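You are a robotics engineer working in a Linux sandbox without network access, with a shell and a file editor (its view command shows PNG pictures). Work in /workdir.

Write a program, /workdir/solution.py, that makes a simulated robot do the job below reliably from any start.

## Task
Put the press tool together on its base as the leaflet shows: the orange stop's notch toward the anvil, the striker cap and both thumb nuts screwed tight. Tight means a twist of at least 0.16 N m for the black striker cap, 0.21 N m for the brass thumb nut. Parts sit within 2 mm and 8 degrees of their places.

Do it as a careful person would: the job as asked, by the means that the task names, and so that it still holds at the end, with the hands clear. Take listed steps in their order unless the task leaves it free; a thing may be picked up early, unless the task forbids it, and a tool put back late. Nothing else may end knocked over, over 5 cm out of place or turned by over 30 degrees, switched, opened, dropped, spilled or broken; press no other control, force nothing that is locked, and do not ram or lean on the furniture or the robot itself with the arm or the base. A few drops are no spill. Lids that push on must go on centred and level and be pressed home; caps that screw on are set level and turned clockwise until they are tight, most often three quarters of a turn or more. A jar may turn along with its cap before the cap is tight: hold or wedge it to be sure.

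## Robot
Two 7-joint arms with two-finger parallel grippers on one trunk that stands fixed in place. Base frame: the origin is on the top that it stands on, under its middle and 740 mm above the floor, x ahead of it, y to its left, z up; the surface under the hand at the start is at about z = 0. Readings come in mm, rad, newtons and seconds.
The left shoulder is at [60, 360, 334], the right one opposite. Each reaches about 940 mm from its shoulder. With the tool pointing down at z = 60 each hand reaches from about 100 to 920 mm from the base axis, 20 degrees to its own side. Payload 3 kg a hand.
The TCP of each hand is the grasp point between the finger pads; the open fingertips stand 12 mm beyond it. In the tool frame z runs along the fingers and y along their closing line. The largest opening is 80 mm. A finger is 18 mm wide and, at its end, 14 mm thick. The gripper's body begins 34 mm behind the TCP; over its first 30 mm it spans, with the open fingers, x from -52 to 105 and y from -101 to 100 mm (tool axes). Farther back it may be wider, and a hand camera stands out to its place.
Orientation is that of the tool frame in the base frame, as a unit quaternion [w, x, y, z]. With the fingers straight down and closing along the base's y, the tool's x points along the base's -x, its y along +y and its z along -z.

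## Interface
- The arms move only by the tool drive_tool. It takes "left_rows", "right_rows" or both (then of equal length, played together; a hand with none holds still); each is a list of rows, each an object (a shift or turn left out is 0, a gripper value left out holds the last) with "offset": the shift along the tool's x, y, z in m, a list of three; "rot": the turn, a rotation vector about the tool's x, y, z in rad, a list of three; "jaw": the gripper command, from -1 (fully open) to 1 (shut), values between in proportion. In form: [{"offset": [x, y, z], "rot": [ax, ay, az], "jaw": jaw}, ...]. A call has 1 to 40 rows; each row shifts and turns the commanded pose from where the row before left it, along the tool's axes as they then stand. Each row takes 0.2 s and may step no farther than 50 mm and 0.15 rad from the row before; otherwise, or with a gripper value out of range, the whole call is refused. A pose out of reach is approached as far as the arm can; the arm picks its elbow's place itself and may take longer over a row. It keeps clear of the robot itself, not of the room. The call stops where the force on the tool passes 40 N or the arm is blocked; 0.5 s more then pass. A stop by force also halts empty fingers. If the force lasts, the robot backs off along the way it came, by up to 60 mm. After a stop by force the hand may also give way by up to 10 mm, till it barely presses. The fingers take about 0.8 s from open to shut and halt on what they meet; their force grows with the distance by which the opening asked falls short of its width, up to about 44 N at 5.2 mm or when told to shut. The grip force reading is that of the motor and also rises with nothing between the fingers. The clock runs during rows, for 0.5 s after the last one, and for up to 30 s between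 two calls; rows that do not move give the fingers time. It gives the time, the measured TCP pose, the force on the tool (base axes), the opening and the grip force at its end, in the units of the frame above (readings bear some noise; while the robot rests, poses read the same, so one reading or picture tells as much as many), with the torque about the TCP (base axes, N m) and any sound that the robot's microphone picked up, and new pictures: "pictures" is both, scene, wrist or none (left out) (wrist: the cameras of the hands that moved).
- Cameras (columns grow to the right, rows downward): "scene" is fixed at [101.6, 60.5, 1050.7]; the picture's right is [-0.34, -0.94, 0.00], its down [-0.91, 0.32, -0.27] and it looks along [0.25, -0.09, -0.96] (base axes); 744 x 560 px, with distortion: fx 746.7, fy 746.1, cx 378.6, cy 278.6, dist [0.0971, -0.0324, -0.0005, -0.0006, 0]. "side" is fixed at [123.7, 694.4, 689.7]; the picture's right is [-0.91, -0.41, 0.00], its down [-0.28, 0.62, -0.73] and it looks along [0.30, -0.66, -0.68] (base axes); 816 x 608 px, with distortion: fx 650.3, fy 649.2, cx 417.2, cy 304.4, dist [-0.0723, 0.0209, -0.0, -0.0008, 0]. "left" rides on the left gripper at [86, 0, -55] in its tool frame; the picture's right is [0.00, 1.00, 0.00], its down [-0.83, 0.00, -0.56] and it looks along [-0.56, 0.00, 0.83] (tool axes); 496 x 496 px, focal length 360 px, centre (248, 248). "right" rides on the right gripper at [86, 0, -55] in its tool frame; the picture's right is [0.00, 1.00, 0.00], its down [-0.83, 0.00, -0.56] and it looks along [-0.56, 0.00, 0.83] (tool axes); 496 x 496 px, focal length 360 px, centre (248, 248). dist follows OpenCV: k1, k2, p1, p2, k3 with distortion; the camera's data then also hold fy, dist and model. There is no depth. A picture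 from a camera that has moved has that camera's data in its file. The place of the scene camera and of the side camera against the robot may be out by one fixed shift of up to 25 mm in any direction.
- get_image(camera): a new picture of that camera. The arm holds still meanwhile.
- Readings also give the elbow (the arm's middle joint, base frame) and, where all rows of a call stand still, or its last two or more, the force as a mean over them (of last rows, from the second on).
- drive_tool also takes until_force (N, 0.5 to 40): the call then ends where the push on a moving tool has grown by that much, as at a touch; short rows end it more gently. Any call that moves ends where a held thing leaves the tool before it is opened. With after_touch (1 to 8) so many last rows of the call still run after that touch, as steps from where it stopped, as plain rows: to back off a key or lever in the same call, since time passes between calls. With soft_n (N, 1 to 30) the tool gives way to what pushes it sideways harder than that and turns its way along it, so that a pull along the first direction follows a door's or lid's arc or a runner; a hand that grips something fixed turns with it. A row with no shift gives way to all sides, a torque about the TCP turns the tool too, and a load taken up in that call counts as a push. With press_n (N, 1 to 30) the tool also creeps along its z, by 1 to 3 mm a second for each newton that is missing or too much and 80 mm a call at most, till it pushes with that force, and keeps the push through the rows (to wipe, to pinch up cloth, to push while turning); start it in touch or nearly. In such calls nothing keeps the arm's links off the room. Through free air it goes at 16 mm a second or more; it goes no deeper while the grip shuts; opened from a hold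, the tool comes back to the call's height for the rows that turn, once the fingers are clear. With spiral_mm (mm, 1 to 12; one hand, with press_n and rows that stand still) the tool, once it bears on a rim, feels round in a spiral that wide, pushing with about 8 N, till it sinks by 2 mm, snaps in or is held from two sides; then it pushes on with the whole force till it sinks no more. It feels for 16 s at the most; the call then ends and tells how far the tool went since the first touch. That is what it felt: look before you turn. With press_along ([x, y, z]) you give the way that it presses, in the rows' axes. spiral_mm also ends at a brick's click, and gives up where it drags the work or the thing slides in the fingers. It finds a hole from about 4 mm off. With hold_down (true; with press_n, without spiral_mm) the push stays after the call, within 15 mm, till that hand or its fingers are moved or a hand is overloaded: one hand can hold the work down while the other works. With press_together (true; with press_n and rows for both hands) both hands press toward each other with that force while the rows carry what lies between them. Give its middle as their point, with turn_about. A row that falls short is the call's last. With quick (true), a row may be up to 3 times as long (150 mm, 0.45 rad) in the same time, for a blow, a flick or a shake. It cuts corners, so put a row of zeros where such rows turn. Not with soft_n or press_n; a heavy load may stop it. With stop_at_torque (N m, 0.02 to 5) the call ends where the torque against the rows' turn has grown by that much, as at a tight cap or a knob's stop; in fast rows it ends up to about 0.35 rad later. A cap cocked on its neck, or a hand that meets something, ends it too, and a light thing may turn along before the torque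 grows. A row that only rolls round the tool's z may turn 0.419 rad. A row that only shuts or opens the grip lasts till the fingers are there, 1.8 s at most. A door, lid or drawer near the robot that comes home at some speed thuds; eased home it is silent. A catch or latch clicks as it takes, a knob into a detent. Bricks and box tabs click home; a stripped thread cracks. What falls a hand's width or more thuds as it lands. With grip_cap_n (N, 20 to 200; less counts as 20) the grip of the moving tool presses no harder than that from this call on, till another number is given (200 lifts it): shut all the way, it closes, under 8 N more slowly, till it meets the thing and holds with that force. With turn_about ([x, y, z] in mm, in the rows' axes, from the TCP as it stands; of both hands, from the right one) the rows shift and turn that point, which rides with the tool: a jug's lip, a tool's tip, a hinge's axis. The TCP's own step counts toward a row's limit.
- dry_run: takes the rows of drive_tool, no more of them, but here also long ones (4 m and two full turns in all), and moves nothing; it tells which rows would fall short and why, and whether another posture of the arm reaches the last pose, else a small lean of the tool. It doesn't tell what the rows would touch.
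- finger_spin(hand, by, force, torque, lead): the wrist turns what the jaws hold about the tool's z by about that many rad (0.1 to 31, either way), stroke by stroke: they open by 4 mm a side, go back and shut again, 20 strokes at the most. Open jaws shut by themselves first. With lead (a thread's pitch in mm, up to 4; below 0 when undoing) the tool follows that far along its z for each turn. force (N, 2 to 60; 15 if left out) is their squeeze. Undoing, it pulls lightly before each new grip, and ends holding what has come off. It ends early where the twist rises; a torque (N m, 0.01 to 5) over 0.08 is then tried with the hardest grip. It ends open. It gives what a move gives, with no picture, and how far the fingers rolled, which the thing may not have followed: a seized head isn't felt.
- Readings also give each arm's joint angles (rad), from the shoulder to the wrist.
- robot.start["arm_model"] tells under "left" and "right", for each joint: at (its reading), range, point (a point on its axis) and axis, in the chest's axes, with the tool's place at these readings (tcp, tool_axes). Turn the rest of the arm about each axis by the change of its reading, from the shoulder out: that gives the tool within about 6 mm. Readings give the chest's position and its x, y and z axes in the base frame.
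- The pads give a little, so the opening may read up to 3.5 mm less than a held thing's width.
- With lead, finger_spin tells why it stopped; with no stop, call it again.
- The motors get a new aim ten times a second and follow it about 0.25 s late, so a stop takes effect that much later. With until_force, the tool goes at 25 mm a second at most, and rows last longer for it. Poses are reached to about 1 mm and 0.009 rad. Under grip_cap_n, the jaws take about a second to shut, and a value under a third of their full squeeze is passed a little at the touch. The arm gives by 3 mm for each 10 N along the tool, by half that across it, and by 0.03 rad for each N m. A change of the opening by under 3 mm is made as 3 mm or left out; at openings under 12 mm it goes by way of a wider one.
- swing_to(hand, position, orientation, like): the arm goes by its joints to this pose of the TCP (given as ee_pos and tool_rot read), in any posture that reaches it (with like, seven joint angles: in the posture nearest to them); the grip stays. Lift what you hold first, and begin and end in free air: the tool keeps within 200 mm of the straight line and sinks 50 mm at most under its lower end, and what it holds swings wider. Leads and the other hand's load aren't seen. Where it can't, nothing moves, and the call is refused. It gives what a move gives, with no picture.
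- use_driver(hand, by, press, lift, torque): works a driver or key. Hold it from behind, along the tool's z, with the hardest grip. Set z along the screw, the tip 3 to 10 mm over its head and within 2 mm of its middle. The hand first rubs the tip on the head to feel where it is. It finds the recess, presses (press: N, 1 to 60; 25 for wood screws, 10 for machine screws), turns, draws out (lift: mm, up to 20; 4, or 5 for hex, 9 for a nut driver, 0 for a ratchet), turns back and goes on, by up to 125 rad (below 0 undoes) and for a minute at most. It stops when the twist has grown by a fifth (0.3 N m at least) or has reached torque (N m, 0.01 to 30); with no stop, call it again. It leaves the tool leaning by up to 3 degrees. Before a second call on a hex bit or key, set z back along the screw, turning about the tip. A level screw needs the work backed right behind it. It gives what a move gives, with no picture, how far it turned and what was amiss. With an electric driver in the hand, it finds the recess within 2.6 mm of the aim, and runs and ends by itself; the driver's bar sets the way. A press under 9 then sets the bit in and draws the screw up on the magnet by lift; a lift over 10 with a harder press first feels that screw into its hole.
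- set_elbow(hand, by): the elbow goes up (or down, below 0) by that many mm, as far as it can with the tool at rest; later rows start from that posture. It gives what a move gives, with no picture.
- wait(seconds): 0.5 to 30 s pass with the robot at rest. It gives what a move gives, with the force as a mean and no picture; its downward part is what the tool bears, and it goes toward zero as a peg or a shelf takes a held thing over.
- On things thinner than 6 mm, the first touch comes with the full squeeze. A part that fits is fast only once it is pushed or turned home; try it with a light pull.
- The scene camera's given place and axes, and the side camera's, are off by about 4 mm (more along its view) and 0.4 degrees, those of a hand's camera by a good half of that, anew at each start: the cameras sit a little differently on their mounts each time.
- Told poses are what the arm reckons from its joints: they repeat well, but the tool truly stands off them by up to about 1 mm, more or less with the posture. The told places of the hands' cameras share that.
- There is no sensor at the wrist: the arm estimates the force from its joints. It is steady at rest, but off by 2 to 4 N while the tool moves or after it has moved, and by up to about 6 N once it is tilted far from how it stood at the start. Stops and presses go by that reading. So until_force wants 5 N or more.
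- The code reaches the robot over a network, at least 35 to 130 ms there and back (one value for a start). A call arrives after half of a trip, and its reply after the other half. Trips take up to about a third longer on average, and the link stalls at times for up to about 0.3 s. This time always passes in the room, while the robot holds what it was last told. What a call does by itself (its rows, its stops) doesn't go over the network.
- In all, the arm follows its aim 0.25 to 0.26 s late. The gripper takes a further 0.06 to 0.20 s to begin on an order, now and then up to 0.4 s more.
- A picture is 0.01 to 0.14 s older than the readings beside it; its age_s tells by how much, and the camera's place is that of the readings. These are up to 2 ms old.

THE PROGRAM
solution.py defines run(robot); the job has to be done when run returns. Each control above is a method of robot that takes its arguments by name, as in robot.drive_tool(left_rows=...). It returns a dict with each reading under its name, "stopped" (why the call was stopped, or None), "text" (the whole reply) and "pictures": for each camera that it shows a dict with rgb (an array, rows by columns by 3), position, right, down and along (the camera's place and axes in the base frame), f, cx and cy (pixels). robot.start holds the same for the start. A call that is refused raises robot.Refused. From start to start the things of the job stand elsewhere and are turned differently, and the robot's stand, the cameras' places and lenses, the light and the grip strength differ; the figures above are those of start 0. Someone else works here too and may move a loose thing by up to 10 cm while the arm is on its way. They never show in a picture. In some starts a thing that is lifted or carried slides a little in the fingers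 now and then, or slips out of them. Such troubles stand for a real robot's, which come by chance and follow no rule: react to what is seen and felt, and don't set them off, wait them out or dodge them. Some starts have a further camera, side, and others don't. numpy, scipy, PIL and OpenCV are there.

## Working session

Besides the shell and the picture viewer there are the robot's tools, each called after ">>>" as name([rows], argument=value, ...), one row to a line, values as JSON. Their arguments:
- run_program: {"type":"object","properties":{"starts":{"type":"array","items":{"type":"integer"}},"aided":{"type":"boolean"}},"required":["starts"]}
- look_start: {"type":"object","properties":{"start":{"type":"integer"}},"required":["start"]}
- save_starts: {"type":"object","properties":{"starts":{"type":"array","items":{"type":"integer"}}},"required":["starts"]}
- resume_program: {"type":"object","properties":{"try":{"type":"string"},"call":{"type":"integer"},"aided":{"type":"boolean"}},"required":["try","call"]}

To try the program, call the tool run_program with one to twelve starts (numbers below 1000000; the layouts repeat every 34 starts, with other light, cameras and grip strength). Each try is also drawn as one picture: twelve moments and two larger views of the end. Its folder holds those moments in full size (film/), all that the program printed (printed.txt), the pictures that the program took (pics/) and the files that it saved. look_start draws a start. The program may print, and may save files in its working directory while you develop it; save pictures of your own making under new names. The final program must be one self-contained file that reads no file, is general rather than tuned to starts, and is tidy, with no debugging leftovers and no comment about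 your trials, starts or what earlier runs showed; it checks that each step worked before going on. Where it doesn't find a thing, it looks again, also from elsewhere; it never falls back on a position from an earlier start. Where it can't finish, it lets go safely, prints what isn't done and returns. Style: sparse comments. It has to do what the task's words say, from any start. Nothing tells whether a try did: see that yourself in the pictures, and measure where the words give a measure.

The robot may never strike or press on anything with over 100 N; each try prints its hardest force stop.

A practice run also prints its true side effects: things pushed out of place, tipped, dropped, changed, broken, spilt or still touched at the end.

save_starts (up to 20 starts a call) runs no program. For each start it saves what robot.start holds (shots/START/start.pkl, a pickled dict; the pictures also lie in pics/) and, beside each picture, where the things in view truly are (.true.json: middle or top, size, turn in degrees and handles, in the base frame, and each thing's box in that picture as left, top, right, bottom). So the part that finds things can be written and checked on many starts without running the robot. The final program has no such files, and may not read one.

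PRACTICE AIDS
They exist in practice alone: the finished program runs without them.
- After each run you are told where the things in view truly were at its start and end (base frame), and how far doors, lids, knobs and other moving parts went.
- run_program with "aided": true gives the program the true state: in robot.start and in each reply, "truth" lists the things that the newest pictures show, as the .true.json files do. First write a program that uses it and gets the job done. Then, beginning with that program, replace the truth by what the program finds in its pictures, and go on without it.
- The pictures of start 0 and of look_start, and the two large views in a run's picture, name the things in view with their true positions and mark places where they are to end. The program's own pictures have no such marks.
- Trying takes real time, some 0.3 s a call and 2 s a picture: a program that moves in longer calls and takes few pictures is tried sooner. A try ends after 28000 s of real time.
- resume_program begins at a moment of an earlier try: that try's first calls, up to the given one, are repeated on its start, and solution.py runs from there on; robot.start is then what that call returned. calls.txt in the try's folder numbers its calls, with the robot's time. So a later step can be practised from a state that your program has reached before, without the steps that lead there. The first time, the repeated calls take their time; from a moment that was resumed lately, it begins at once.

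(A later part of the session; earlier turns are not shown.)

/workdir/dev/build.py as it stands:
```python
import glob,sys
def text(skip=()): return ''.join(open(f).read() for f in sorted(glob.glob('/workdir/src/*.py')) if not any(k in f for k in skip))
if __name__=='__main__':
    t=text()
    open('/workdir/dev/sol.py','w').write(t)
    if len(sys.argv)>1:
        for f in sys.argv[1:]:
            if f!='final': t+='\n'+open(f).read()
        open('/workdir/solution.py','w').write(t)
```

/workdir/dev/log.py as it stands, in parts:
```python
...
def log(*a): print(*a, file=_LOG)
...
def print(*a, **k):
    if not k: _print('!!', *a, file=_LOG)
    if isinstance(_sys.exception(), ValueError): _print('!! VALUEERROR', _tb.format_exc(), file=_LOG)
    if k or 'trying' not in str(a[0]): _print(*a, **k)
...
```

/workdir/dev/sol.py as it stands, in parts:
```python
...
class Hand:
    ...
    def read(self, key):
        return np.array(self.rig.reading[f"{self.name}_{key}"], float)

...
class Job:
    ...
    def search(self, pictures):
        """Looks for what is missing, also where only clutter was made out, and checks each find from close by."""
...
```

```bash
cd /workdir && grep -h "twist_borne" runs/036*/log.txt | awk '{print $4}' | sort -n | tr '\n' ' '; echo; grep -h -i -o "\['[^]]*\(sound\|micro\|hear\)[^]]*\]" runs/03[56]*/log.txt | sort | uniq -c; grep -h "^cpu" runs/036*/log.txt; cat src/10_shapes.py | sed -n 100,175p; cat src/60_carry.py
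```

```text
0.00 0.00 0.00 0.00 0.00 0.00 0.00 0.00 0.00 0.00 0.00 0.00 0.00 0.00 0.33 0.34 0.40 0.41 0.42 0.43 0.44 0.46 0.47 0.48 0.49 0.51 0.51 0.52 0.53 0.53 0.53 0.54 0.54 0.55 0.55 0.55 0.55 0.59 0.60 0.61 0.63 0.67 0.68 0.70 0.71 0.76 0.76 0.76 0.86 1.04 
cpu 100.205617998
cpu 125.825487227
cpu 148.678849102
cpu 122.088002219
cpu 98.108883879
cpu 89.670311522
cpu 89.955801772
cpu 141.981336401
cpu 101.370944659
cpu 136.932842659
cpu 112.072091316
cpu 102.441552828
        self.solids, self.marks, self.step, self.cut = solids, marks, step, cut
        self.height = max((s.z1 for s in solids), default=0)
        self.radius = max((np.hypot(*s.centre[:2]) + np.hypot(*(s.half[:2] - s.corner)) + s.corner
                           for s in solids), default=0)
        self.round = all(s.round and not s.centre[:2].any() for s in solids)

    def distance(self, points):
        return np.min([s.distance(points) for s in self.solids], axis=0)

    def corners(self):
        return np.concatenate([s.outline(8.0)[0] + z * UP for s in self.solids for z in (s.z0, s.z1)])

    def hides(self, points, eye, grow):
        hidden = np.zeros(len(points), bool)
        for s in self.solids:
            hidden |= s.hides(points, eye, grow)
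        return hidden

    def edges(self, eye):
        """Points and tangents of the edges that the eye sees."""
        parts = [s.silhouette(eye, self.step) for s in self.solids] + list(self.marks)
        points, tangents = (np.concatenate(column) for column in zip(*parts))
        shown = ~self.hides(points, eye, -0.9)
        if self.cut:
            shown &= self.cut.distance(points) > 0
        return points[shown], tangents[shown]


POST_X, POST_TOP, BASE_TOP = 60.0, 122.0, 24.0
DOWEL_X, DOWEL_Y = 24.0, 36.0
BLOCK_HOLES, RACK_TOP = (-46.0, -6.0, 34.0), 14.0

SHAPES = {
    "base": Shape(
        [Solid(85, 52, 6.3, 0, BASE_TOP, bevel=1.2)]
        + [drum(r, z0, z1, s * POST_X) for s in (1, -1) for r, z0, z1 in ((8, BASE_TOP, 101), (4.9, 101, POST_TOP - 0.5))],
        [stroke((-25, -36, BASE_TOP), (25, -36, BASE_TOP), (0, -48, BASE_TOP), (-25, -36, BASE_TOP)),
         rim(Solid(84.6, 51.6, 6, 0, BASE_TOP - 0.4), 4.0), circle(16.5, BASE_TOP)]
        + [circle(5.4, BASE_TOP, s * DOWEL_X, DOWEL_Y) for s in (1, -1)], step=3.0, cut=Solid(90, 60, 0, -1, 10)),
    "anvil": Shape([drum(14.9, 0, 22, bevel=0.8)], [circle(9.5, 22)]),
    "dowel": Shape([drum(3.95, 0, 34, bevel=1.0)], [circle(3.6, 34)], step=1.2),
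    "stop": Shape([Solid(35.9, 10.8, 0.5, 0, 12, bevel=0.2)],
                  [stroke((-11.5, -10.3, z), (0, -1.5, z), (11.5, -10.3, z)) for z in (0, 12)]
                  + [circle(5.1, z, s * DOWEL_X, 2) for s in (1, -1) for z in (0, 12)],
                  cut=Solid(12, 0.7, 0, -1, 13, y=-11.1)),
    "collar": Shape([drum(12.9, 0, 26, bevel=0.8)], [circle(9.1, z) for z in (0, 26)]),
    "stripper": Shape([Solid(78, 18, 7, 0, 8)], [circle(7.6, 8)] + [circle(9.5, 8, s * POST_X) for s in (1, -1)], step=3.0),
    "spring": Shape([drum(12.8, 0.6, 32, bevel=0.1)], [circle(8.6, z) for z in (0.6, 32)]),
    "plate": Shape([Solid(80, 22.9, 7.6, 0, 14), drum(13.8, 14, 20, bevel=1.2)],
                   [circle(11.3, 20)] + [circle(9.4, 14, s * POST_X) for s in (1, -1)], step=3.0),
    "punch": Shape([drum(5.9, 0, 52.5), drum(9.9, 52.5, 67)], [circle(9.6, 67)], step=1.5),
    "cap": Shape([drum(18.9, 0, 20, bevel=1.3), drum(9, 20, 32, bevel=1.0)], [circle(14.3, 0)]),
    "nut": Shape([drum(15.9, 5, 16), drum(9, 0, 5)], [circle(5.5, z) for z in (0, 16)]),
    "block": Shape([Solid(70, 23, 3.3, 0, 20)], [circle(6, 20, x) for x in BLOCK_HOLES], step=3.0),
    "rack": Shape([Solid(6, 105, 0.5, 0, 14, x=s * 30) for s in (1, -1)]
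                  + [Solid(24, 6, 0.5, 0, 8, y=s * 90) for s in (1, -1)], step=4.0),
    "leaflet": Shape([Solid(210, 148.5, 0.5, -4, 0, y=148.5)], step=8.0),
}
LEAFLET_LEAN = np.radians(62)

# The ways in which a part may lie: upright first, then as it may be left after slipping from the fingers.
ON_SIDE, ON_HEAD = rot_y(np.pi / 2), rot_y(np.pi)
FALLS = {"dowel": [ON_SIDE], "collar": [ON_SIDE], "spring": [ON_SIDE], "punch": [rot_y(np.pi / 2 - 0.076), ON_HEAD],
         "anvil": [ON_SIDE, ON_HEAD], "nut": [ON_SIDE, ON_HEAD], "cap": [ON_SIDE, rot_y(2.24), ON_HEAD],
         "stop": [ON_SIDE @ rot_z(np.pi / 2), ON_SIDE @ rot_z(-np.pi / 2)]}
LIES = {kind: [np.eye(3)] + FALLS.get(kind, []) for kind in SHAPES}


def resting(kind, rot):
    """The pose in which a part, turned so, touches the table with its middle over the origin."""
    shape = SHAPES[kind]
    return Pose(np.r_[-shape.height / 2 * rot[:2, 2], -(shape.corners @ rot[2]).min()], rot)


class Thing:


# ---------------------------------------------------------------- grips and seats

def over_table(tool, balls):
    return (tool(balls[:, :3])[:, 2] - balls[:, 3]).min()


class Grip:
    """A way to hold a part that rests in a given lie, the fingertips reaching down to `floor`.

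    `tool` is the tool's pose in the part's frame; `lift` is how far over the table it has to let the part go.
    """

    def __init__(self, width, floor, lean=0.0, yaw=0.0, along=0.0, cost=0.0, askew=0.0, lie=0, rest=Pose()):
        height = floor + 12 * np.cos(lean) + 9 * abs(np.sin(lean))
        back = 4.0 * (lean > 0.8 and not lie)
        tool = Pose(rot=rot_x(askew)) @ flat_pose(along, 0, height, yaw) @ Pose((back, 0, 0), TOOL_DOWN @ rot_y(lean))
        self.tool, self.lift = rest.inverse() @ tool, 25 * abs(askew) + (1 - floor) * (floor < 0)
        self.fits = over_table(tool, HAND_BODY) + self.lift > 2.5
        self.width, self.askew, self.lie = width, askew, lie
        self.cost = cost + (1.0 + 1.5 * abs(lean) if lean else 0) + 6 * abs(askew)


ALL_LEANS = (0.0, 0.35, -0.3, 0.6, -0.45, 0.85, -0.56, 0.95, -0.7, 1.1)


def leaning(width, floor, **how):
    """A grip at each lean that keeps the hand off the table."""
    return [grip for grip in (Grip(width, floor, lean, **how) for lean in ALL_LEANS) if grip.fits]


def righting(kind, lie, width, floor, along):
    """Grips for a fallen part: steep ones by which the hand can tip it up, then others that only move it."""
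    rest = resting(kind, LIES[kind][lie])
    grips = [Grip(width, floor, lean, yaw, along, 0.0 if steep else 6.0, lie=lie, rest=rest)
             for lean, yaw in itertools.product(ALL_LEANS, (0, np.pi)) for steep in [lean < -0.4 if yaw else lean > 0.8]
             if steep or abs(lean) < 0.4]
    if shows_yaw(SHAPES[kind], rest):
        ends = np.percentile(rest(SHAPES[kind].corners)[:, 0], (0, 100))
        grips += [Grip(np.ptp(ends), min(floor, 5), lean, yaw, ends.mean(), 12.0, lie=lie, rest=rest)
                  for lean in ALL_LEANS[:5] for yaw in (np.pi / 2, -np.pi / 2)]
    return [grip for grip in grips if grip.fits]


GRIPS = {
    "anvil": leaning(30, 12),
    "dowel": leaning(8, 18),
    "stop": [grip for yaw in (np.pi / 2, -np.pi / 2) for aside in (0, 5, -5)
             for grip in leaning(72, 2, yaw=yaw, cost=abs(aside), rest=flat_pose(0, aside))]
    + [grip for yaw in (0, np.pi) for along in (24, -24) for grip in leaning(22, 2, yaw=yaw, along=along, cost=1.0)],
    "collar": leaning(26, 14),
    "stripper": [grip for along in (-2, 25, -25, 46, -46) for grip in leaning(36, 1, along=along, cost=abs(along) / 20)]
    + [grip for along in (64, -64) for floor, cost in ((-5, 3.3), (1, 6.0))
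       for grip in leaning(36, floor, along=along, cost=cost)],
    "spring": leaning(26, 20),
    "plate": [grip for along in (0, 25, -25, 46, -46) for grip in leaning(46, 2, along=along, cost=abs(along) / 15)]
    + [grip for k in range(6) for grip in leaning(27.6, 15, yaw=k * np.pi / 6, cost=4.0)[:6]],
    "punch": leaning(20, 57),
    "cap": leaning(38, 5),
    "nut": leaning(32, 6),
}
# A plate that lies aslant leaves no room under its low side for a finger square to it.
ASKEW_GRIPS = [Grip(48, 1, lean, 0, along, abs(along) / 15, askew) for lean in ALL_LEANS[:3]
               for along in (0, 20, -20, 35, -35) for askew in (0.15, -0.15, 0.3, -0.3)]
RIGHTING_GRIPS = {row[:2]: righting(*row) for row in (
    ("anvil", 1, 30, 5.5, 12), ("anvil", 2, 30, 5.5, 5), ("dowel", 1, 8, 0.3, 11.5), ("stop", 1, 72, 5.5, 11),
    ("stop", 2, 72, 5.5, 11), ("collar", 1, 25, 5.2, 9), ("spring", 1, 25, 5.2, 11), ("punch", 1, 20, 3, 31),
    ("punch", 2, 12, 42, 9), ("cap", 1, 37, 8, 3), ("cap", 2, 38, 9, -1), ("cap", 3, 38, 12, 3),
    ("nut", 1, 31, 5.5, 9), ("nut", 2, 32, 2, 5))}


def grips_for(part):
    return RIGHTING_GRIPS[part.kind, part.lie] if part.lie else GRIPS[part.kind]


def equivalents(kind, pose):
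    """The poses in which a part looks the same as in this one and a grip meets it the same way up."""
    if abs(pose.rot[2, 2]) < 0.7:
        end_for_end = Pose(SHAPES[kind].height * UP, rot_y(np.pi) if kind == "stop" else rot_x(np.pi))
        return [pose, pose @ end_for_end] if kind in ("dowel", "collar", "spring", "stop") else [pose]
    count = 24 if SHAPES[kind].round else 1 if kind == "stop" else 2
    return [pose @ flat_pose(0, 0, 0, 2 * np.pi * k / count) for k in range(count)]


class Load(Thing):
    """A part in the fingers; its pose is in the tool's frame."""

    def __init__(self, kind, pose, grip):
        super().__init__(kind, pose)
        self.grip, self.width = grip, grip.width

    @property
    def ideal(self):
        return Load(self.kind, self.grip.tool.inverse(), self.grip)

    def as_planned(self):
        """The load as its grip would have it, unless it lies well off that."""
        return self.ideal if np.all(np.less(self.ideal.pose.apart(self.pose), (2.5, 0.05))) else self


class Seat:
    """Where a part belongs, in the base's frame.

    Its foot first meets the work at height `entry`; the fingers may let go `drops` above the seat.
    """

    def __init__(self, kind, x, y, z, entry, drops=(0,), torque=None):
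        self.kind, self.pose, self.depth = kind, flat_pose(x, y, z), entry - z
        self.drops, self.torque = drops, torque
        self.part, self.tight = None, False

    @property
    def done(self):
        return bool(self.part) and (self.tight or not self.torque)

    @property
    def rest(self):
        """How far over the seat the part stays when it is let go."""
        return self.drops[0] if self.torque else 0.0


def leaflet_seats():
    sides = (-1, 1)
    return [
        Seat("anvil", 0, 0, 14, BASE_TOP, (0, 2)),
        *(Seat("dowel", s * DOWEL_X, DOWEL_Y, 14, BASE_TOP) for s in sides),
        Seat("stop", 0, DOWEL_Y - 2, BASE_TOP, 48, (0, 2)),
        *(Seat("collar", s * POST_X, 0, BASE_TOP, POST_TOP, (41, 47)) for s in sides),
        Seat("stripper", 0, 0, 50, POST_TOP, (0, 10, 22, 34)),
        *(Seat("spring", s * POST_X, 0, 58, POST_TOP, (2, 8, 16)) for s in sides),
        Seat("plate", 0, 0, 90, POST_TOP),
        Seat("punch", 0, 0, 51.5, 110, (0, 4, 8, 12)),
        Seat("cap", 0, 0, 105, 119, (4,), 0.16),
        *(Seat("nut", s * POST_X, 0, 104, POST_TOP, (8.8,), 0.21) for s in sides),
    ]


HOVER = 18.0


def ways_in(tool, rise=5.0):
    """Extra costs and poses by which to come down to a tool pose, straight down for at least `rise`."""
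    yield 0.0, [tool.moved(max(rise, 25) * UP - 35 * tool.rot[:, 2]), tool.moved(max(rise, 25) * UP), tool]
    yield 1.0, [tool.moved(max(rise, 28) * UP), tool]
    if rise <= 5:
        yield 2.0, [tool.moved(5 * UP - 45 * tool.rot[:, 2]), tool.moved(5 * UP), tool]


def plan_pick(rig, hand, part, grip, limit=np.inf):
    rise = 25.0 if part.kind == "dowel" and not part.lie else 5.0
    if rig.room.of("base")[0].distance(np.r_[part.pose.pos[:2], BASE_TOP / 2]) < -10:
        rise = POST_TOP + 10 - part.pose.pos[2]
    spares = [(22, 0.0), (9, 1.0)] + [(4, 4.0)] * bool(part.lie)
    options = [Leg(extra + cost, poses, min(grip.width + spare, OPEN), pose)
               for spare, extra in spares for pose in equivalents(part.kind, part.pose)
               for cost, poses in ways_in(pose @ grip.tool, rise)]
    return best_leg(rig.planner(hand, skip=[part]), hand, options, limit)


def plan_place(rig, hand, load, base, seat, skip=()):
    """The leg that brings a load down to its seat; a plate first stops aside, where it doesn't hide the base."""
    planner, gap, options = rig.planner(hand, skip), min(load.grip.width + 8, OPEN), []
    for drop, pose in itertools.product(seat.drops, equivalents(seat.kind, base.pose @ seat.pose)):
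        tool, cost = pose @ load.pose.inverse(), 0.1 * (drop - seat.drops[0])
        poses = [tool.moved((seat.depth + HOVER) * UP), tool.moved(drop * UP)]
        sides = (1, -1) if seat.kind in PLATES else ()
        for aside in (poses[0].moved(105 * s * pose.rot[:, 1]) for s in sides):
            if planner.hand_gap(aside.pos[None], aside.rot[None], hand_balls(gap, load)) > 8:
                options.append(Leg(cost, [aside] + poses, gap, pose))
        options.append(Leg(cost + 2.0 * bool(sides), poses, gap, pose))
    return best_leg(planner, hand, options)


def plan_rest(rig, hand, load, spot, skip=()):
    """The leg that sets a load down on a spot of the table, upright or else no worse than it lay.

    A stubby part that has to be stood up may be let go a little tipped, as it rocks upright by itself.
    """
    grip, gap = load.grip, min(load.grip.width + 14, OPEN)
    held = Pose(load.pose.pos, load.pose.rot @ rot_x(grip.askew / 2))
    for lie, tip in itertools.product(LIES[load.kind][:grip.lie + 1], (0, 0.1, -0.1, 0.2, -0.2, 0.3, -0.3)):
        if tip and lie[2, 2] == 1 and (not grip.lie or load.kind in ("dowel", "punch")):
            continue
        tool = resting(load.kind, lie @ from_rotvec(tip * held.rot[1])).moved(grip.lift * UP) @ held.inverse()
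        if over_table(tool, HAND_BODY) > 2.4 and over_table(tool, finger_balls(gap)) > 0:
            options = [Leg(cost, poses, gap, place @ resting(load.kind, lie))
                       for place in (flat_pose(*spot, 0, k * np.pi / 6) for k in range(12))
                       for cost, poses in ways_in(place @ tool)]
            return best_leg(rig.planner(hand, skip), hand, options)


def free_spots(room, radius, near, skip=()):
    """Spots of bare table with room for a part and the fingers, roomy ones near a place first."""
    spots = np.array([(x, y, 5.0) for x in range(200, 500, 25) for y in np.arange(room.right_wall + 130, 480, 25)])
    things = [t for t in room.things if t not in skip] + both_mounts(80.0)
    space = np.min([t.distance(spots) for t in things], axis=0) - radius
    merit = np.where(space > 22, np.minimum(space, 90) - 0.15 * np.linalg.norm(spots - near, axis=1), -np.inf)
    while merit.max() > -np.inf:
        spot = spots[merit.argmax()]
        merit[np.linalg.norm(spots - spot, axis=1) < 70] = -np.inf
        yield spot[:2]


def plan_turn(rig, part):
    """The leg that brings a hand down round a screwed part and turns it by one stroke, and that stroke."""
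    upright, *leant = GRIPS[part.kind][:3]
    best, limit = None, np.inf
    for extra, grips, angle in ((0, [upright], 2.4), (1.5, [upright], 1.2), (4, leant, 1.2), (6, [upright] + leant, 0.6)):
        options = []
        for grip, pose in itertools.product(grips, equivalents(part.kind, part.pose)):
            tool, turned = pose @ grip.tool, pose @ flat_pose(0, 0, 0, -angle) @ grip.tool
            options += [Leg(extra + cost, [tool.moved(height * UP), tool, turned], grip.width + 8)
                        for cost, height in ((0.0, 45), (1.0, 22))]
        for hand in rig.hands if extra + 1 < limit else ():
            leg = best_leg(rig.planner(hand, [part]), hand, options, limit)
            if leg:
                best, limit = (leg, angle), leg.cost
    if not best:
        raise Trouble(f"no hand can turn the {part.kind}")
    return best
```

```bash
cd /workdir && cat src/40_hand.py; sed -n 1,100p src/10_shapes.py
```

```text
# ---------------------------------------------------------------- hands

CAMERA_MOUNT = Pose((86, 0, -55), rot_y(-np.arcsin(0.5623)) @ rot_z(np.pi / 2))
OPEN = 80.0
OPEN_PADS = Shape([], [stroke(*[(x, s * y, z) for x, y, z in line], step=0.7) for s in (1, -1) for line in (
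    ((8.7, 43.5, 9.5), (8.7, 49, 9.5)), ((8.7, 49.4, 9), (8.7, 49.5, -3)), ((6, 49.3, -4.8), (-7.5, 49.3, -4.8)),
    ((-10.15, 49, -4.8), (-10.15, 41, -4.8)), ((-8.7, 40.15, -4), (-8.7, 40.15, 1)))])


def finger_shape(gap):
    return Shape([Solid(half, (outer - inner) / 2, 0, z0, z1, y=s * (gap + inner + outer) / 2) for s in (1, -1)
                  for half, inner, outer, z0, z1 in ((9, 0, 15.5, -5, 12), (10, 9, 22, -14, -4), (10.5, 12, 27, -34, -13))])


class Links:
    """An arm as a chain of balls that hide things in pictures."""

    def __init__(self, balls):
        self.balls = balls

    def hides(self, points, eye):
        centres, length = self.balls[:, :3] - eye, np.linalg.norm(points - eye, axis=1, keepdims=True)
        along = (points - eye) / length @ centres.T
        return ((along > 0) & (along < length) & ((centres ** 2).sum(1) - along ** 2 < self.balls[:, 3] ** 2)).any(1)


class Hand:
    """One arm with its gripper and camera."""

    def __init__(self, rig, name):
        self.rig, self.name = rig, name
        self.arm = Arm(rig.reading["arm_model"][name], rig.reading["chest position"])
        self.aim = self.pose
        self.mount, self.mount_share = CAMERA_MOUNT, 0.5
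        self.table = None
        self.load = None

    def read(self, key):
        return np.array(self.rig.reading[f"{self.name}_{key}"], float)

    @property
    def pose(self):
        return Pose(self.read("ee_pos"), Rotation.from_quat(np.roll(self.read("tool_rot"), -1)).as_matrix())

    @property
    def q(self):
        return self.read("joint angles") * self.arm.signs

    @property
    def gap(self):
        return float(self.read("finger_gap"))

    def holds(self, width):
        return abs(self.gap + 1.5 - width) < 4.5 and self.read("grip_force") > 5

    def balls(self):
        return hand_balls(self.gap, self.load)

    def rows(self, start, poses, step):
        rows = []
        for goal in poses:
            length, angle = start.apart(goal)
            count = int(max(length / step, angle / 0.13)) + 1
            for i in range(count):
                a, b = start.toward(goal, i / count), start.toward(goal, (i + 1) / count)
                change = a.inverse() @ b
                rows.append({"offset": (change.pos / 1000).tolist(), "rot": to_rotvec(change.rot).tolist()})
            start = goal
        return rows

    def drive(self, rows, goal=None, **options):
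        """Plays rows; returns why they stopped early, or None."""
        for first in range(0, len(rows), 40):
            stopped = self.rig.call("drive_tool", **{f"{self.name}_rows": rows[first:first + 40]}, **options)
            if stopped:
                break
        if not stopped and goal and np.any(np.greater(goal.apart(self.pose), (7, 0.08))):
            stopped = "fell short"
        self.aim = self.pose if stopped or goal is None else goal
        return stopped

    def move(self, *poses, step=30.0, gap=None, **options):
        """Goes through poses on straight lines."""
        rows = self.rows(self.aim, poses, step)
        if gap is not None:
            rows[0]["jaw"] = 1 - gap / 40
        return self.drive(rows, poses[-1], **options)

    def must_move(self, *poses, **options):
        stopped = self.move(*poses, **options)
        if stopped:
            raise Trouble(f"the {self.name} hand did not get through: {stopped}")

    def shift(self, by, **options):
        return self.move(self.aim.moved(by), **options)

    def turn(self, angle, feed, **options):
        """Turns the tool clockwise about the plumb line through its TCP while lowering it."""
        down = -self.aim.rot[2]
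        axis, most = (UP, 0.41) if down[2] > 0.998 else (down, 0.14)
        count = int(abs(angle) / most) + 1
        rows = [{"rot": (axis * angle / count).tolist()} for _ in range(count)]
        rows[count // 2]["offset"] = (down * feed / 1000).tolist()
        return self.drive(rows, Pose(self.aim.pos - feed * UP, self.aim.rot @ from_rotvec(axis * angle)), **options)

    def turn_back(self, pose):
        if self.turn(-to_rotvec(pose.rot @ self.aim.rot.T)[2], (self.aim.pos - pose.pos)[2]):
            raise Trouble(f"the {self.name} hand could not turn back")

    def settle(self, pose, point=(0, 0, 0)):
        """Corrects the aim until a point of the tool stands where the pose puts it."""
        for tolerance in (0.5, 0.7):
            now = self.pose
            miss, turn = pose(point) - now(point), to_rotvec(pose.rot @ now.rot.T)
            if np.linalg.norm(miss * (1, 1, 0.5)) < tolerance and np.linalg.norm(turn) < 0.012:
                break
            rot = from_rotvec(0.8 * turn) @ self.aim.rot
            self.must_move(Pose(self.aim(point) + 0.7 * miss - rot @ point, rot))

    def set_jaws(self, gap):
        for _ in range(3):
            if not self.drive([{"jaw": 1 - min(gap, OPEN) / 40}], self.aim):
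                break

    def swing(self, q):
        pose = self.arm.tool(q)
        stopped = self.rig.call("swing_to", hand=self.name, position=pose.pos.tolist(), like=(q * self.arm.signs).tolist(),
                                orientation=np.roll(Rotation.from_matrix(pose.rot).as_quat(), 1).tolist())
        self.aim = self.pose if stopped else pose
        return stopped

    def calibrate(self, data):
        """Finds where the camera sits from the dark outlines of the open pads."""
        grey = np.mean(data["rgb"], axis=2)
        around = np.concatenate([(8.7, y, 2) + grid(9, 1.0, np.eye(3)[1:]) for y in (45, -45)])
        levels = sample(cv2.blur(grey, (3, 3)), Picture(data, CAMERA_MOUNT).project(around))
        for dark in np.maximum(np.percentile(levels, (25, 40)), 5):
            outlines = Picture(dict(data, rgb=np.dstack([50 * np.clip(grey / dark, 1.2, 2.2)] * 3)), CAMERA_MOUNT)
            guess = slide(OPEN_PADS, Pose(), [outlines], grid(9.5, 0.7, np.eye(3)))
            fit = Fit(OPEN_PADS, guess, [outlines], freedoms(5 * np.eye(3)), (4, 3, 2.5))
            if fit.share > self.mount_share:
                self.mount, self.mount_share = CAMERA_MOUNT.moved(-fit.pose.pos), fit.share

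    def picture(self, data=None):
        """A picture whose camera place follows from the tool's; `tool` holds the tool's pose."""
        data = data or self.rig.robot.get_image(camera=self.name)["pictures"][self.name]
        if self.gap > OPEN - 0.4 and self.mount_share < 0.93:
            self.calibrate(data)
        tool = Pose(self.read("ee_pos"), told_place(data).rot @ CAMERA_MOUNT.rot.T)
        picture = Picture(data, tool @ self.mount, self.table)
        if picture.sees_table:
            self.table = picture.table
        picture.tool = tool
        robot = [Thing("fingers", tool, shape=finger_shape(self.gap))] + MAST
        for hand in self.rig.hands:
            links = body_balls(hand.arm, hand.q)
            robot += [Links(links[:FIRST_WRIST] if hand is self else links), arm_mount(hand.arm.shoulder, 0)]
        return picture.without(*robot)


# ---------------------------------------------------------------- shapes

class Solid:
    """An upright prism whose outline is a rectangle with round corners, or a circle."""

    def __init__(self, half_x, half_y, corner, z0, z1, x=0.0, y=0.0, bevel=0.5):
        self.centre = vec(x, y, (z0 + z1) / 2)
        self.half = vec(half_x, half_y, (z1 - z0) / 2)
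        self.corner, self.bevel, self.z0, self.z1 = corner, bevel, z0, z1
        self.round = corner == half_x == half_y

    def distance(self, points):
        d = np.abs(points - self.centre) - self.half
        dx, dy, dz = d[..., 0] + self.corner, d[..., 1] + self.corner, d[..., 2]
        side = np.hypot(np.maximum(dx, 0), np.maximum(dy, 0)) + np.minimum(np.maximum(dx, dy), 0) - self.corner
        return np.hypot(np.maximum(side, 0), np.maximum(dz, 0)) + np.minimum(np.maximum(side, dz), 0)

    def hides(self, points, eye, grow):
        """Which points lie in or behind the solid, grown by a margin, as seen from the eye."""
        start, ray = points - self.centre, eye - points + 1e-9
        half = self.half + grow - (0 if self.round else 0.3 * self.corner * vec(1, 1, 0))
        a, b = (-half - start) / ray, (half - start) / ray
        enter = functools.reduce(np.maximum, np.minimum(a, b).T, 0)
        leave = functools.reduce(np.minimum, np.maximum(a, b).T, 1)
        hidden = enter < leave
        if self.round:
            nearest = -(start[:, :2] * ray[:, :2]).sum(1) / (ray[:, :2] ** 2).sum(1)
            at = start + np.clip(nearest, enter, np.maximum(enter, leave))[:, None] * ray
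            hidden &= np.hypot(at[:, 0], at[:, 1]) < half[0]
        return hidden

    @functools.lru_cache(maxsize=256)
    def outline(self, step):
        """Points round the outline at z = 0, with their outward normals."""
        core = self.half[:2] - self.corner
        points, normals = [], []
        for k, signs in enumerate(((1, 1), (-1, 1), (-1, -1), (1, -1))):
            count = max(int(self.corner * np.pi / 2 / step + 0.5), 5 if self.round else 1)
            angle = (k + (np.arange(count) + 0.5) / count) * np.pi / 2
            arc = np.c_[np.cos(angle), np.sin(angle)]
            count = int(2 * core[k % 2] / step)
            out = rot_z((k + 1) * np.pi / 2)[:2, 0]
            run = np.outer((np.arange(count) + 0.5) / max(count, 1) * 2 * core[k % 2], (-out[1], out[0]))
            points += [core * signs + self.corner * arc, core * signs + self.corner * out + run]
            normals += [arc, np.tile(out, (count, 1))]
        points, normals = np.concatenate(points) + self.centre[:2], np.concatenate(normals)
        return np.c_[points, np.zeros(len(points))], np.c_[normals, np.zeros(len(points))]

    def silhouette(self, eye, step):
        """Points and tangents of the outer contour as seen from the eye."""
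        ring, out = self.outline(step)
        facing = ((eye - ring) * out).sum(1)
        points, tangents = [], []
        for z, up in ((self.z1, 1), (self.z0, -1)):
            height = (eye[2] - z) * up
            on = facing * height < 0
            normal = unit(abs(height) * out[on] + np.abs(facing[on, None]) * up * UP)
            points.append(ring[on] + z * UP + self.bevel * (normal - out[on] - up * UP))
            tangents.append(np.cross(UP, out[on]))
        away = np.hypot(*(eye - self.centre)[:2])
        if self.round and away > self.corner:
            bearing = np.arctan2(*(eye - self.centre)[1::-1])
            view = max(away / np.linalg.norm(eye - self.centre), 0.2)
            heights = np.arange(self.z0 + 1.5, self.z1 - 1, step / view)
            for side in (1, -1):
                foot = self.centre * (1, 1, 0) + self.corner * rot_z(bearing + side * np.arccos(self.corner / away))[:, 0]
                points.append(foot + np.outer(heights, UP))
                tangents.append(np.tile(UP, (len(heights), 1)))
        return np.concatenate(points), np.concatenate(tangents)


def drum(radius, z0, z1, x=0.0, y=0.0, bevel=0.5):
    return Solid(radius, radius, radius, z0, z1, x, y, bevel)


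def rim(solid, step=2.0):
    ring, out = solid.outline(step)
    return ring + solid.z1 * UP, np.cross(UP, out)


def circle(radius, z, x=0.0, y=0.0):
    return rim(drum(radius, z, z, x, y))


def stroke(*corners, step=2.0):
    points, tangents = [], []
    for a, b in zip(np.array(corners[:-1], float), np.array(corners[1:], float)):
        count = max(int(np.linalg.norm(b - a) / step), 2)
        points.append(a + np.outer((np.arange(count) + 0.5) / count, b - a))
        tangents.append(np.tile(unit(b - a), (count, 1)))
    return np.concatenate(points), np.concatenate(tangents)


class Shape:
    """Solids, and marks on them such as the rims of holes. The origin is the middle of the foot."""

    def __init__(self, solids, marks=(), step=2.0, cut=None):
        self.solids, self.marks, self.step, self.cut = solids, marks, step, cut
```

```bash
cd /workdir && grep -h "twist_borne" runs/0*/log.txt | awk '{print $4}' | sort -n | tail -25 | tr '\n' ' '; echo; grep -n -B16 -A3 "twist_borne -> 1.04" runs/036*/log.txt | cut -c1-220; ls runs/036_start318; grep -il "crack" runs/*/*.txt | head
```

```text
0.69 0.69 0.70 0.71 0.71 0.71 0.71 0.71 0.73 0.73 0.74 0.74 0.74 0.76 0.76 0.76 0.77 0.77 0.79 0.80 0.80 0.83 0.86 0.94 1.04 
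runs/036_start327/log.txt-721-  #483 t783.9 drive l [111.8 -90.  121.7] F [-3.   0.9  0. ] Tz 0.2 gap 29.1 40.6   
runs/036_start327/log.txt-722-  #484 t785.0 drive l [112.1 -89.9 121.4] F [-3.2 -1.4 -0.2] Tz -0.22 gap 30.1 40.8 {'stop_at_torque': 0.3} the torque grew by the amount asked; the commanded pose is n 
runs/036_start327/log.txt-723-  #485 t786.1 drive l [112.3 -90.  121.4] F [-2.4 -0.7  0.1] Tz 0.21 gap 39.8 0.0   
runs/036_start327/log.txt-724-  #486 t786.9 drive l [112.2 -90.1 122.6] F [-1.4 -1.9  0.2] Tz 0.16 gap 39.8 0.1   
runs/036_start327/log.txt-725-  #487 t787.6 drive l [112.1 -90.  122.4] F [-1.2  0.3  0.6] Tz 0.23 gap 39.8 0.2   
runs/036_start327/log.txt-726-  #488 t788.8 drive l [111.7 -89.9 122.4] F [-3.3  1.5  1.7] Tz 0.15 gap 31.2 41.4   
runs/036_start327/log.txt-727-  #489 t789.6 drive l [111.7 -89.9 122.4] F [-1.3 -2.1  1.5] Tz 0.47 gap 31.2 41.4   
runs/036_start327/log.txt-728-  #490 t790.3 drive l [111.7 -89.9 122.4] F [-2.3  0.5 -0.1] Tz 0.36 gap 31.0 41.5   
runs/036_start327/log.txt-729-  #491 t791.1 drive l [111.7 -89.9 122.4] F [-2.7 -0.8 -0.4] Tz 0.24 gap 30.9 40.7   
runs/036_start327/log.txt-730-  #492 t791.8 drive l [111.8 -89.8 122.4] F [-1.8  0.   0.4] Tz 0.27 gap 30.6 41.1   
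runs/036_start327/log.txt-731-  #493 t792.6 drive l [111.9 -89.7 122.4] F [-0.8  0.3 -1.2] Tz 0.07 gap 30.2 41.0   
runs/036_start327/log.txt-732-  #494 t793.4 drive l [112.  -89.8 122.4] F [ 0.5 -4.4  0.8] Tz 0.02 gap 29.8 40.7   
runs/036_start327/log.txt-733-  #495 t794.1 drive l [112.  -89.8 122.4] F [ 0.6 -2.3 -1. ] Tz -0.04 gap 29.1 40.9   
runs/036_start327/log.txt-734-  #496 t794.9 drive l [112.1 -89.7 122.4] F [-2.2 -1.  -1. ] Tz 0.61 gap 29.1 41.0   
runs/036_start327/log.txt-735-  #497 t795.6 drive l [112.5 -89.6 122.4] F [-0.1 -1.8  1.3] Tz 1.18 gap 29.3 40.9   
runs/036_start327/log.txt-736-  #498 t796.6 drive l [112.6 -89.7 122.3] F [ 0.5 -0.9  1. ] Tz 0.14 gap 40.2 0.0   
runs/036_start327/log.txt:737:< twist_borne -> 1.04 0.1s
runs/036_start327/log.txt-738-  #499 t797.4 drive l [112.5 -89.6 122.3] F [ 0.6 -0.8  1.1] Tz 0.14 gap 40.2 0.2   
runs/036_start327/log.txt-739-  #500 t798.3 drive l [112.4 -89.7 167.1] F [-0.2 -1.3 -0.3] Tz 0.15 gap 40.2 0.0   
runs/036_start327/log.txt-740-  #501 pic left
calls.txt
film
film.png
log.txt
pics
printed.txt
rec
solution.py
```

```bash
cd /workdir && python3 - <<'E'
import glob,re
import numpy as np
rows=[]
for f in sorted(glob.glob('runs/03[0-6]*/log.txt')+glob.glob('runs/02[67]*/log.txt')):
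    L=open(f).read().split('\n'); kind=None
    for i,l in enumerate(L):
        if l.startswith('> tighten'): kind=l.split(':')[1]
        m=re.match(r'< twist_borne -> ([\d.-]+)',l)
        if m and float(m[1])>0:
            j=i-2; seq=[]
            while 'Tz' in L[j] and float(re.search(r'gap [\d.]+ ([\d.-]+)',L[j])[1])>5:
                seq.append(float(re.search(r'Tz ([\d.-]+)',L[j])[1])); j-=1
            idle=float(re.search(r'Tz ([\d.-]+)',L[j])[1])
            rows.append((kind,float(m[1]),[round(s-idle,2) for s in seq[::-1]]))
for k in ('cap','nut'):
    v=np.array([r[1] for r in rows if r[0]==k]); print(k,len(v),np.percentile(v,[0,5,50,95,100]))
for r in sorted(rows,key=lambda r:-r[1])[:14]+sorted(rows,key=lambda r:r[1])[:10]: print(r)
E
```

```text
cap 61 [0.25 0.3  0.53 0.8  0.94]
nut 122 [0.23   0.3605 0.54   0.76   1.04  ]
('nut', 1.04, [-0.08, 0.24, 0.13, 0.01, 0.04, -0.16, -0.21, -0.27, 0.38, 0.95])
('cap', 0.94, [-0.02, 0.12, 0.21, 0.35, 0.14, -0.07, -0.04, -0.11, 0.07, 0.22, 0.8])
('cap', 0.86, [-0.01, 0.27, 0.37, 0.16, 0.29, 0.4, 0.72])
('cap', 0.83, [0.05, 0.94])
('cap', 0.8, [-0.01, 0.26, 0.87])
('nut', 0.8, [0.04, 0.39, 0.39, 0.32, 0.25, 0.14, 0.1, 0.02, -0.07, -0.15, -0.16, 0.45, 0.69])
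('nut', 0.79, [-0.08, 0.13, 0.12, 0.04, -0.18, -0.15, -0.22, -0.21, 0.24, 0.71])
('nut', 0.77, [0.0, -0.06, 0.05, -0.18, 0.32, 0.64])
('nut', 0.77, [0.08, 0.31, 0.25, 0.17, 0.12, -0.08, -0.11, -0.17, -0.28, -0.29, 0.06, 0.06, 0.42, 0.21, 0.32, 0.51])
('nut', 0.76, [0.14, 0.65])
('nut', 0.76, [0.1, 0.69])
('nut', 0.76, [-0.11, 0.16, 0.01, -0.19, 0.08, -0.15, -0.14, 0.06, 0.39, 0.29, 0.64])
('nut', 0.74, [-0.15, 0.18, -0.01, -0.02, -0.12, -0.33, 0.12, 0.12, 0.09, 0.38, 0.34, 0.39, 0.55])
('nut', 0.74, [0.23, 0.77])
('nut', 0.23, [0.01, 0.07, 0.17, 0.2, 0.23, 0.32, 0.47])
('cap', 0.25, [-0.01, 0.37, 0.42])
('cap', 0.27, [-0.03, 0.21, 0.25, 0.24, 0.34, 0.27, 0.2, 0.32, 0.43])
('cap', 0.27, [0.01, 0.42])
('cap', 0.3, [-0.01, 0.21, 0.52])
('cap', 0.31, [-0.02, 0.25, 0.31, 0.12, 0.1, 0.29, 0.35, 0.21, 0.44])
('nut', 0.31, [0.19, 0.35, 0.47])
('nut', 0.32, [0.12, 0.46])
('nut', 0.33, [-0.12, 0.33, 0.16, 0.23, 0.13, 0.16, -0.08, -0.02, -0.07, 0.26, 0.38, 0.5])
('nut', 0.33, [0.0, 0.14, 0.22, 0.16, 0.16, 0.41, 0.22, 0.14, 0.06, 0.01, 0.0, 0.27, 0.54])
```

```bash
cd /workdir && python3 dev/build.py final && python3 -c "
import ast;ast.parse(open('solution.py').read())" && wc solution.py && grep -n "open(\|pickle\|truth\|import " solution.py; grep -n "#" solution.py | cut -c1-150; awk 'length>124' solution.py | wc -l; md5sum solution.py; cp solution.py dev/final_v1.py
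```

```text
  2332  14009 113923 solution.py
5:import collections
6:import contextlib
7:import copy
8:import functools
9:import heapq
10:import itertools
12:import cv2
13:import numpy as np
14:from scipy import fft
15:from scipy.spatial.transform import Rotation
119:# ---------------------------------------------------------------- shapes
277:# The ways in which a part may lie: upright first, then as it may be left after slipping from the fingers.
324:# ---------------------------------------------------------------- arm kinematics
330:# Balls round the links: the joint whose frame carries each, its centre there and its radius.
430:# ---------------------------------------------------------------- clearance and planning
678:# ---------------------------------------------------------------- pictures and edge fitting
872:# ---------------------------------------------------------------- hands
1150:# ---------------------------------------------------------------- finding things
1152:# Tints rate a colour from 0 to 1; r, b and light are log ratios, all 0 for the table's green.
1550:# ---------------------------------------------------------------- grips and seats
1610:# A plate that lies aslant leaves no room under its low side for a finger square to it.
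1771:# ---------------------------------------------------------------- the job
1786:    # ---- knowing where things are
1968:    # ---- picking and setting down
2119:    # ---- assembling
0
f151ed82dd7330a81513e4076fe62a7f  solution.py
```

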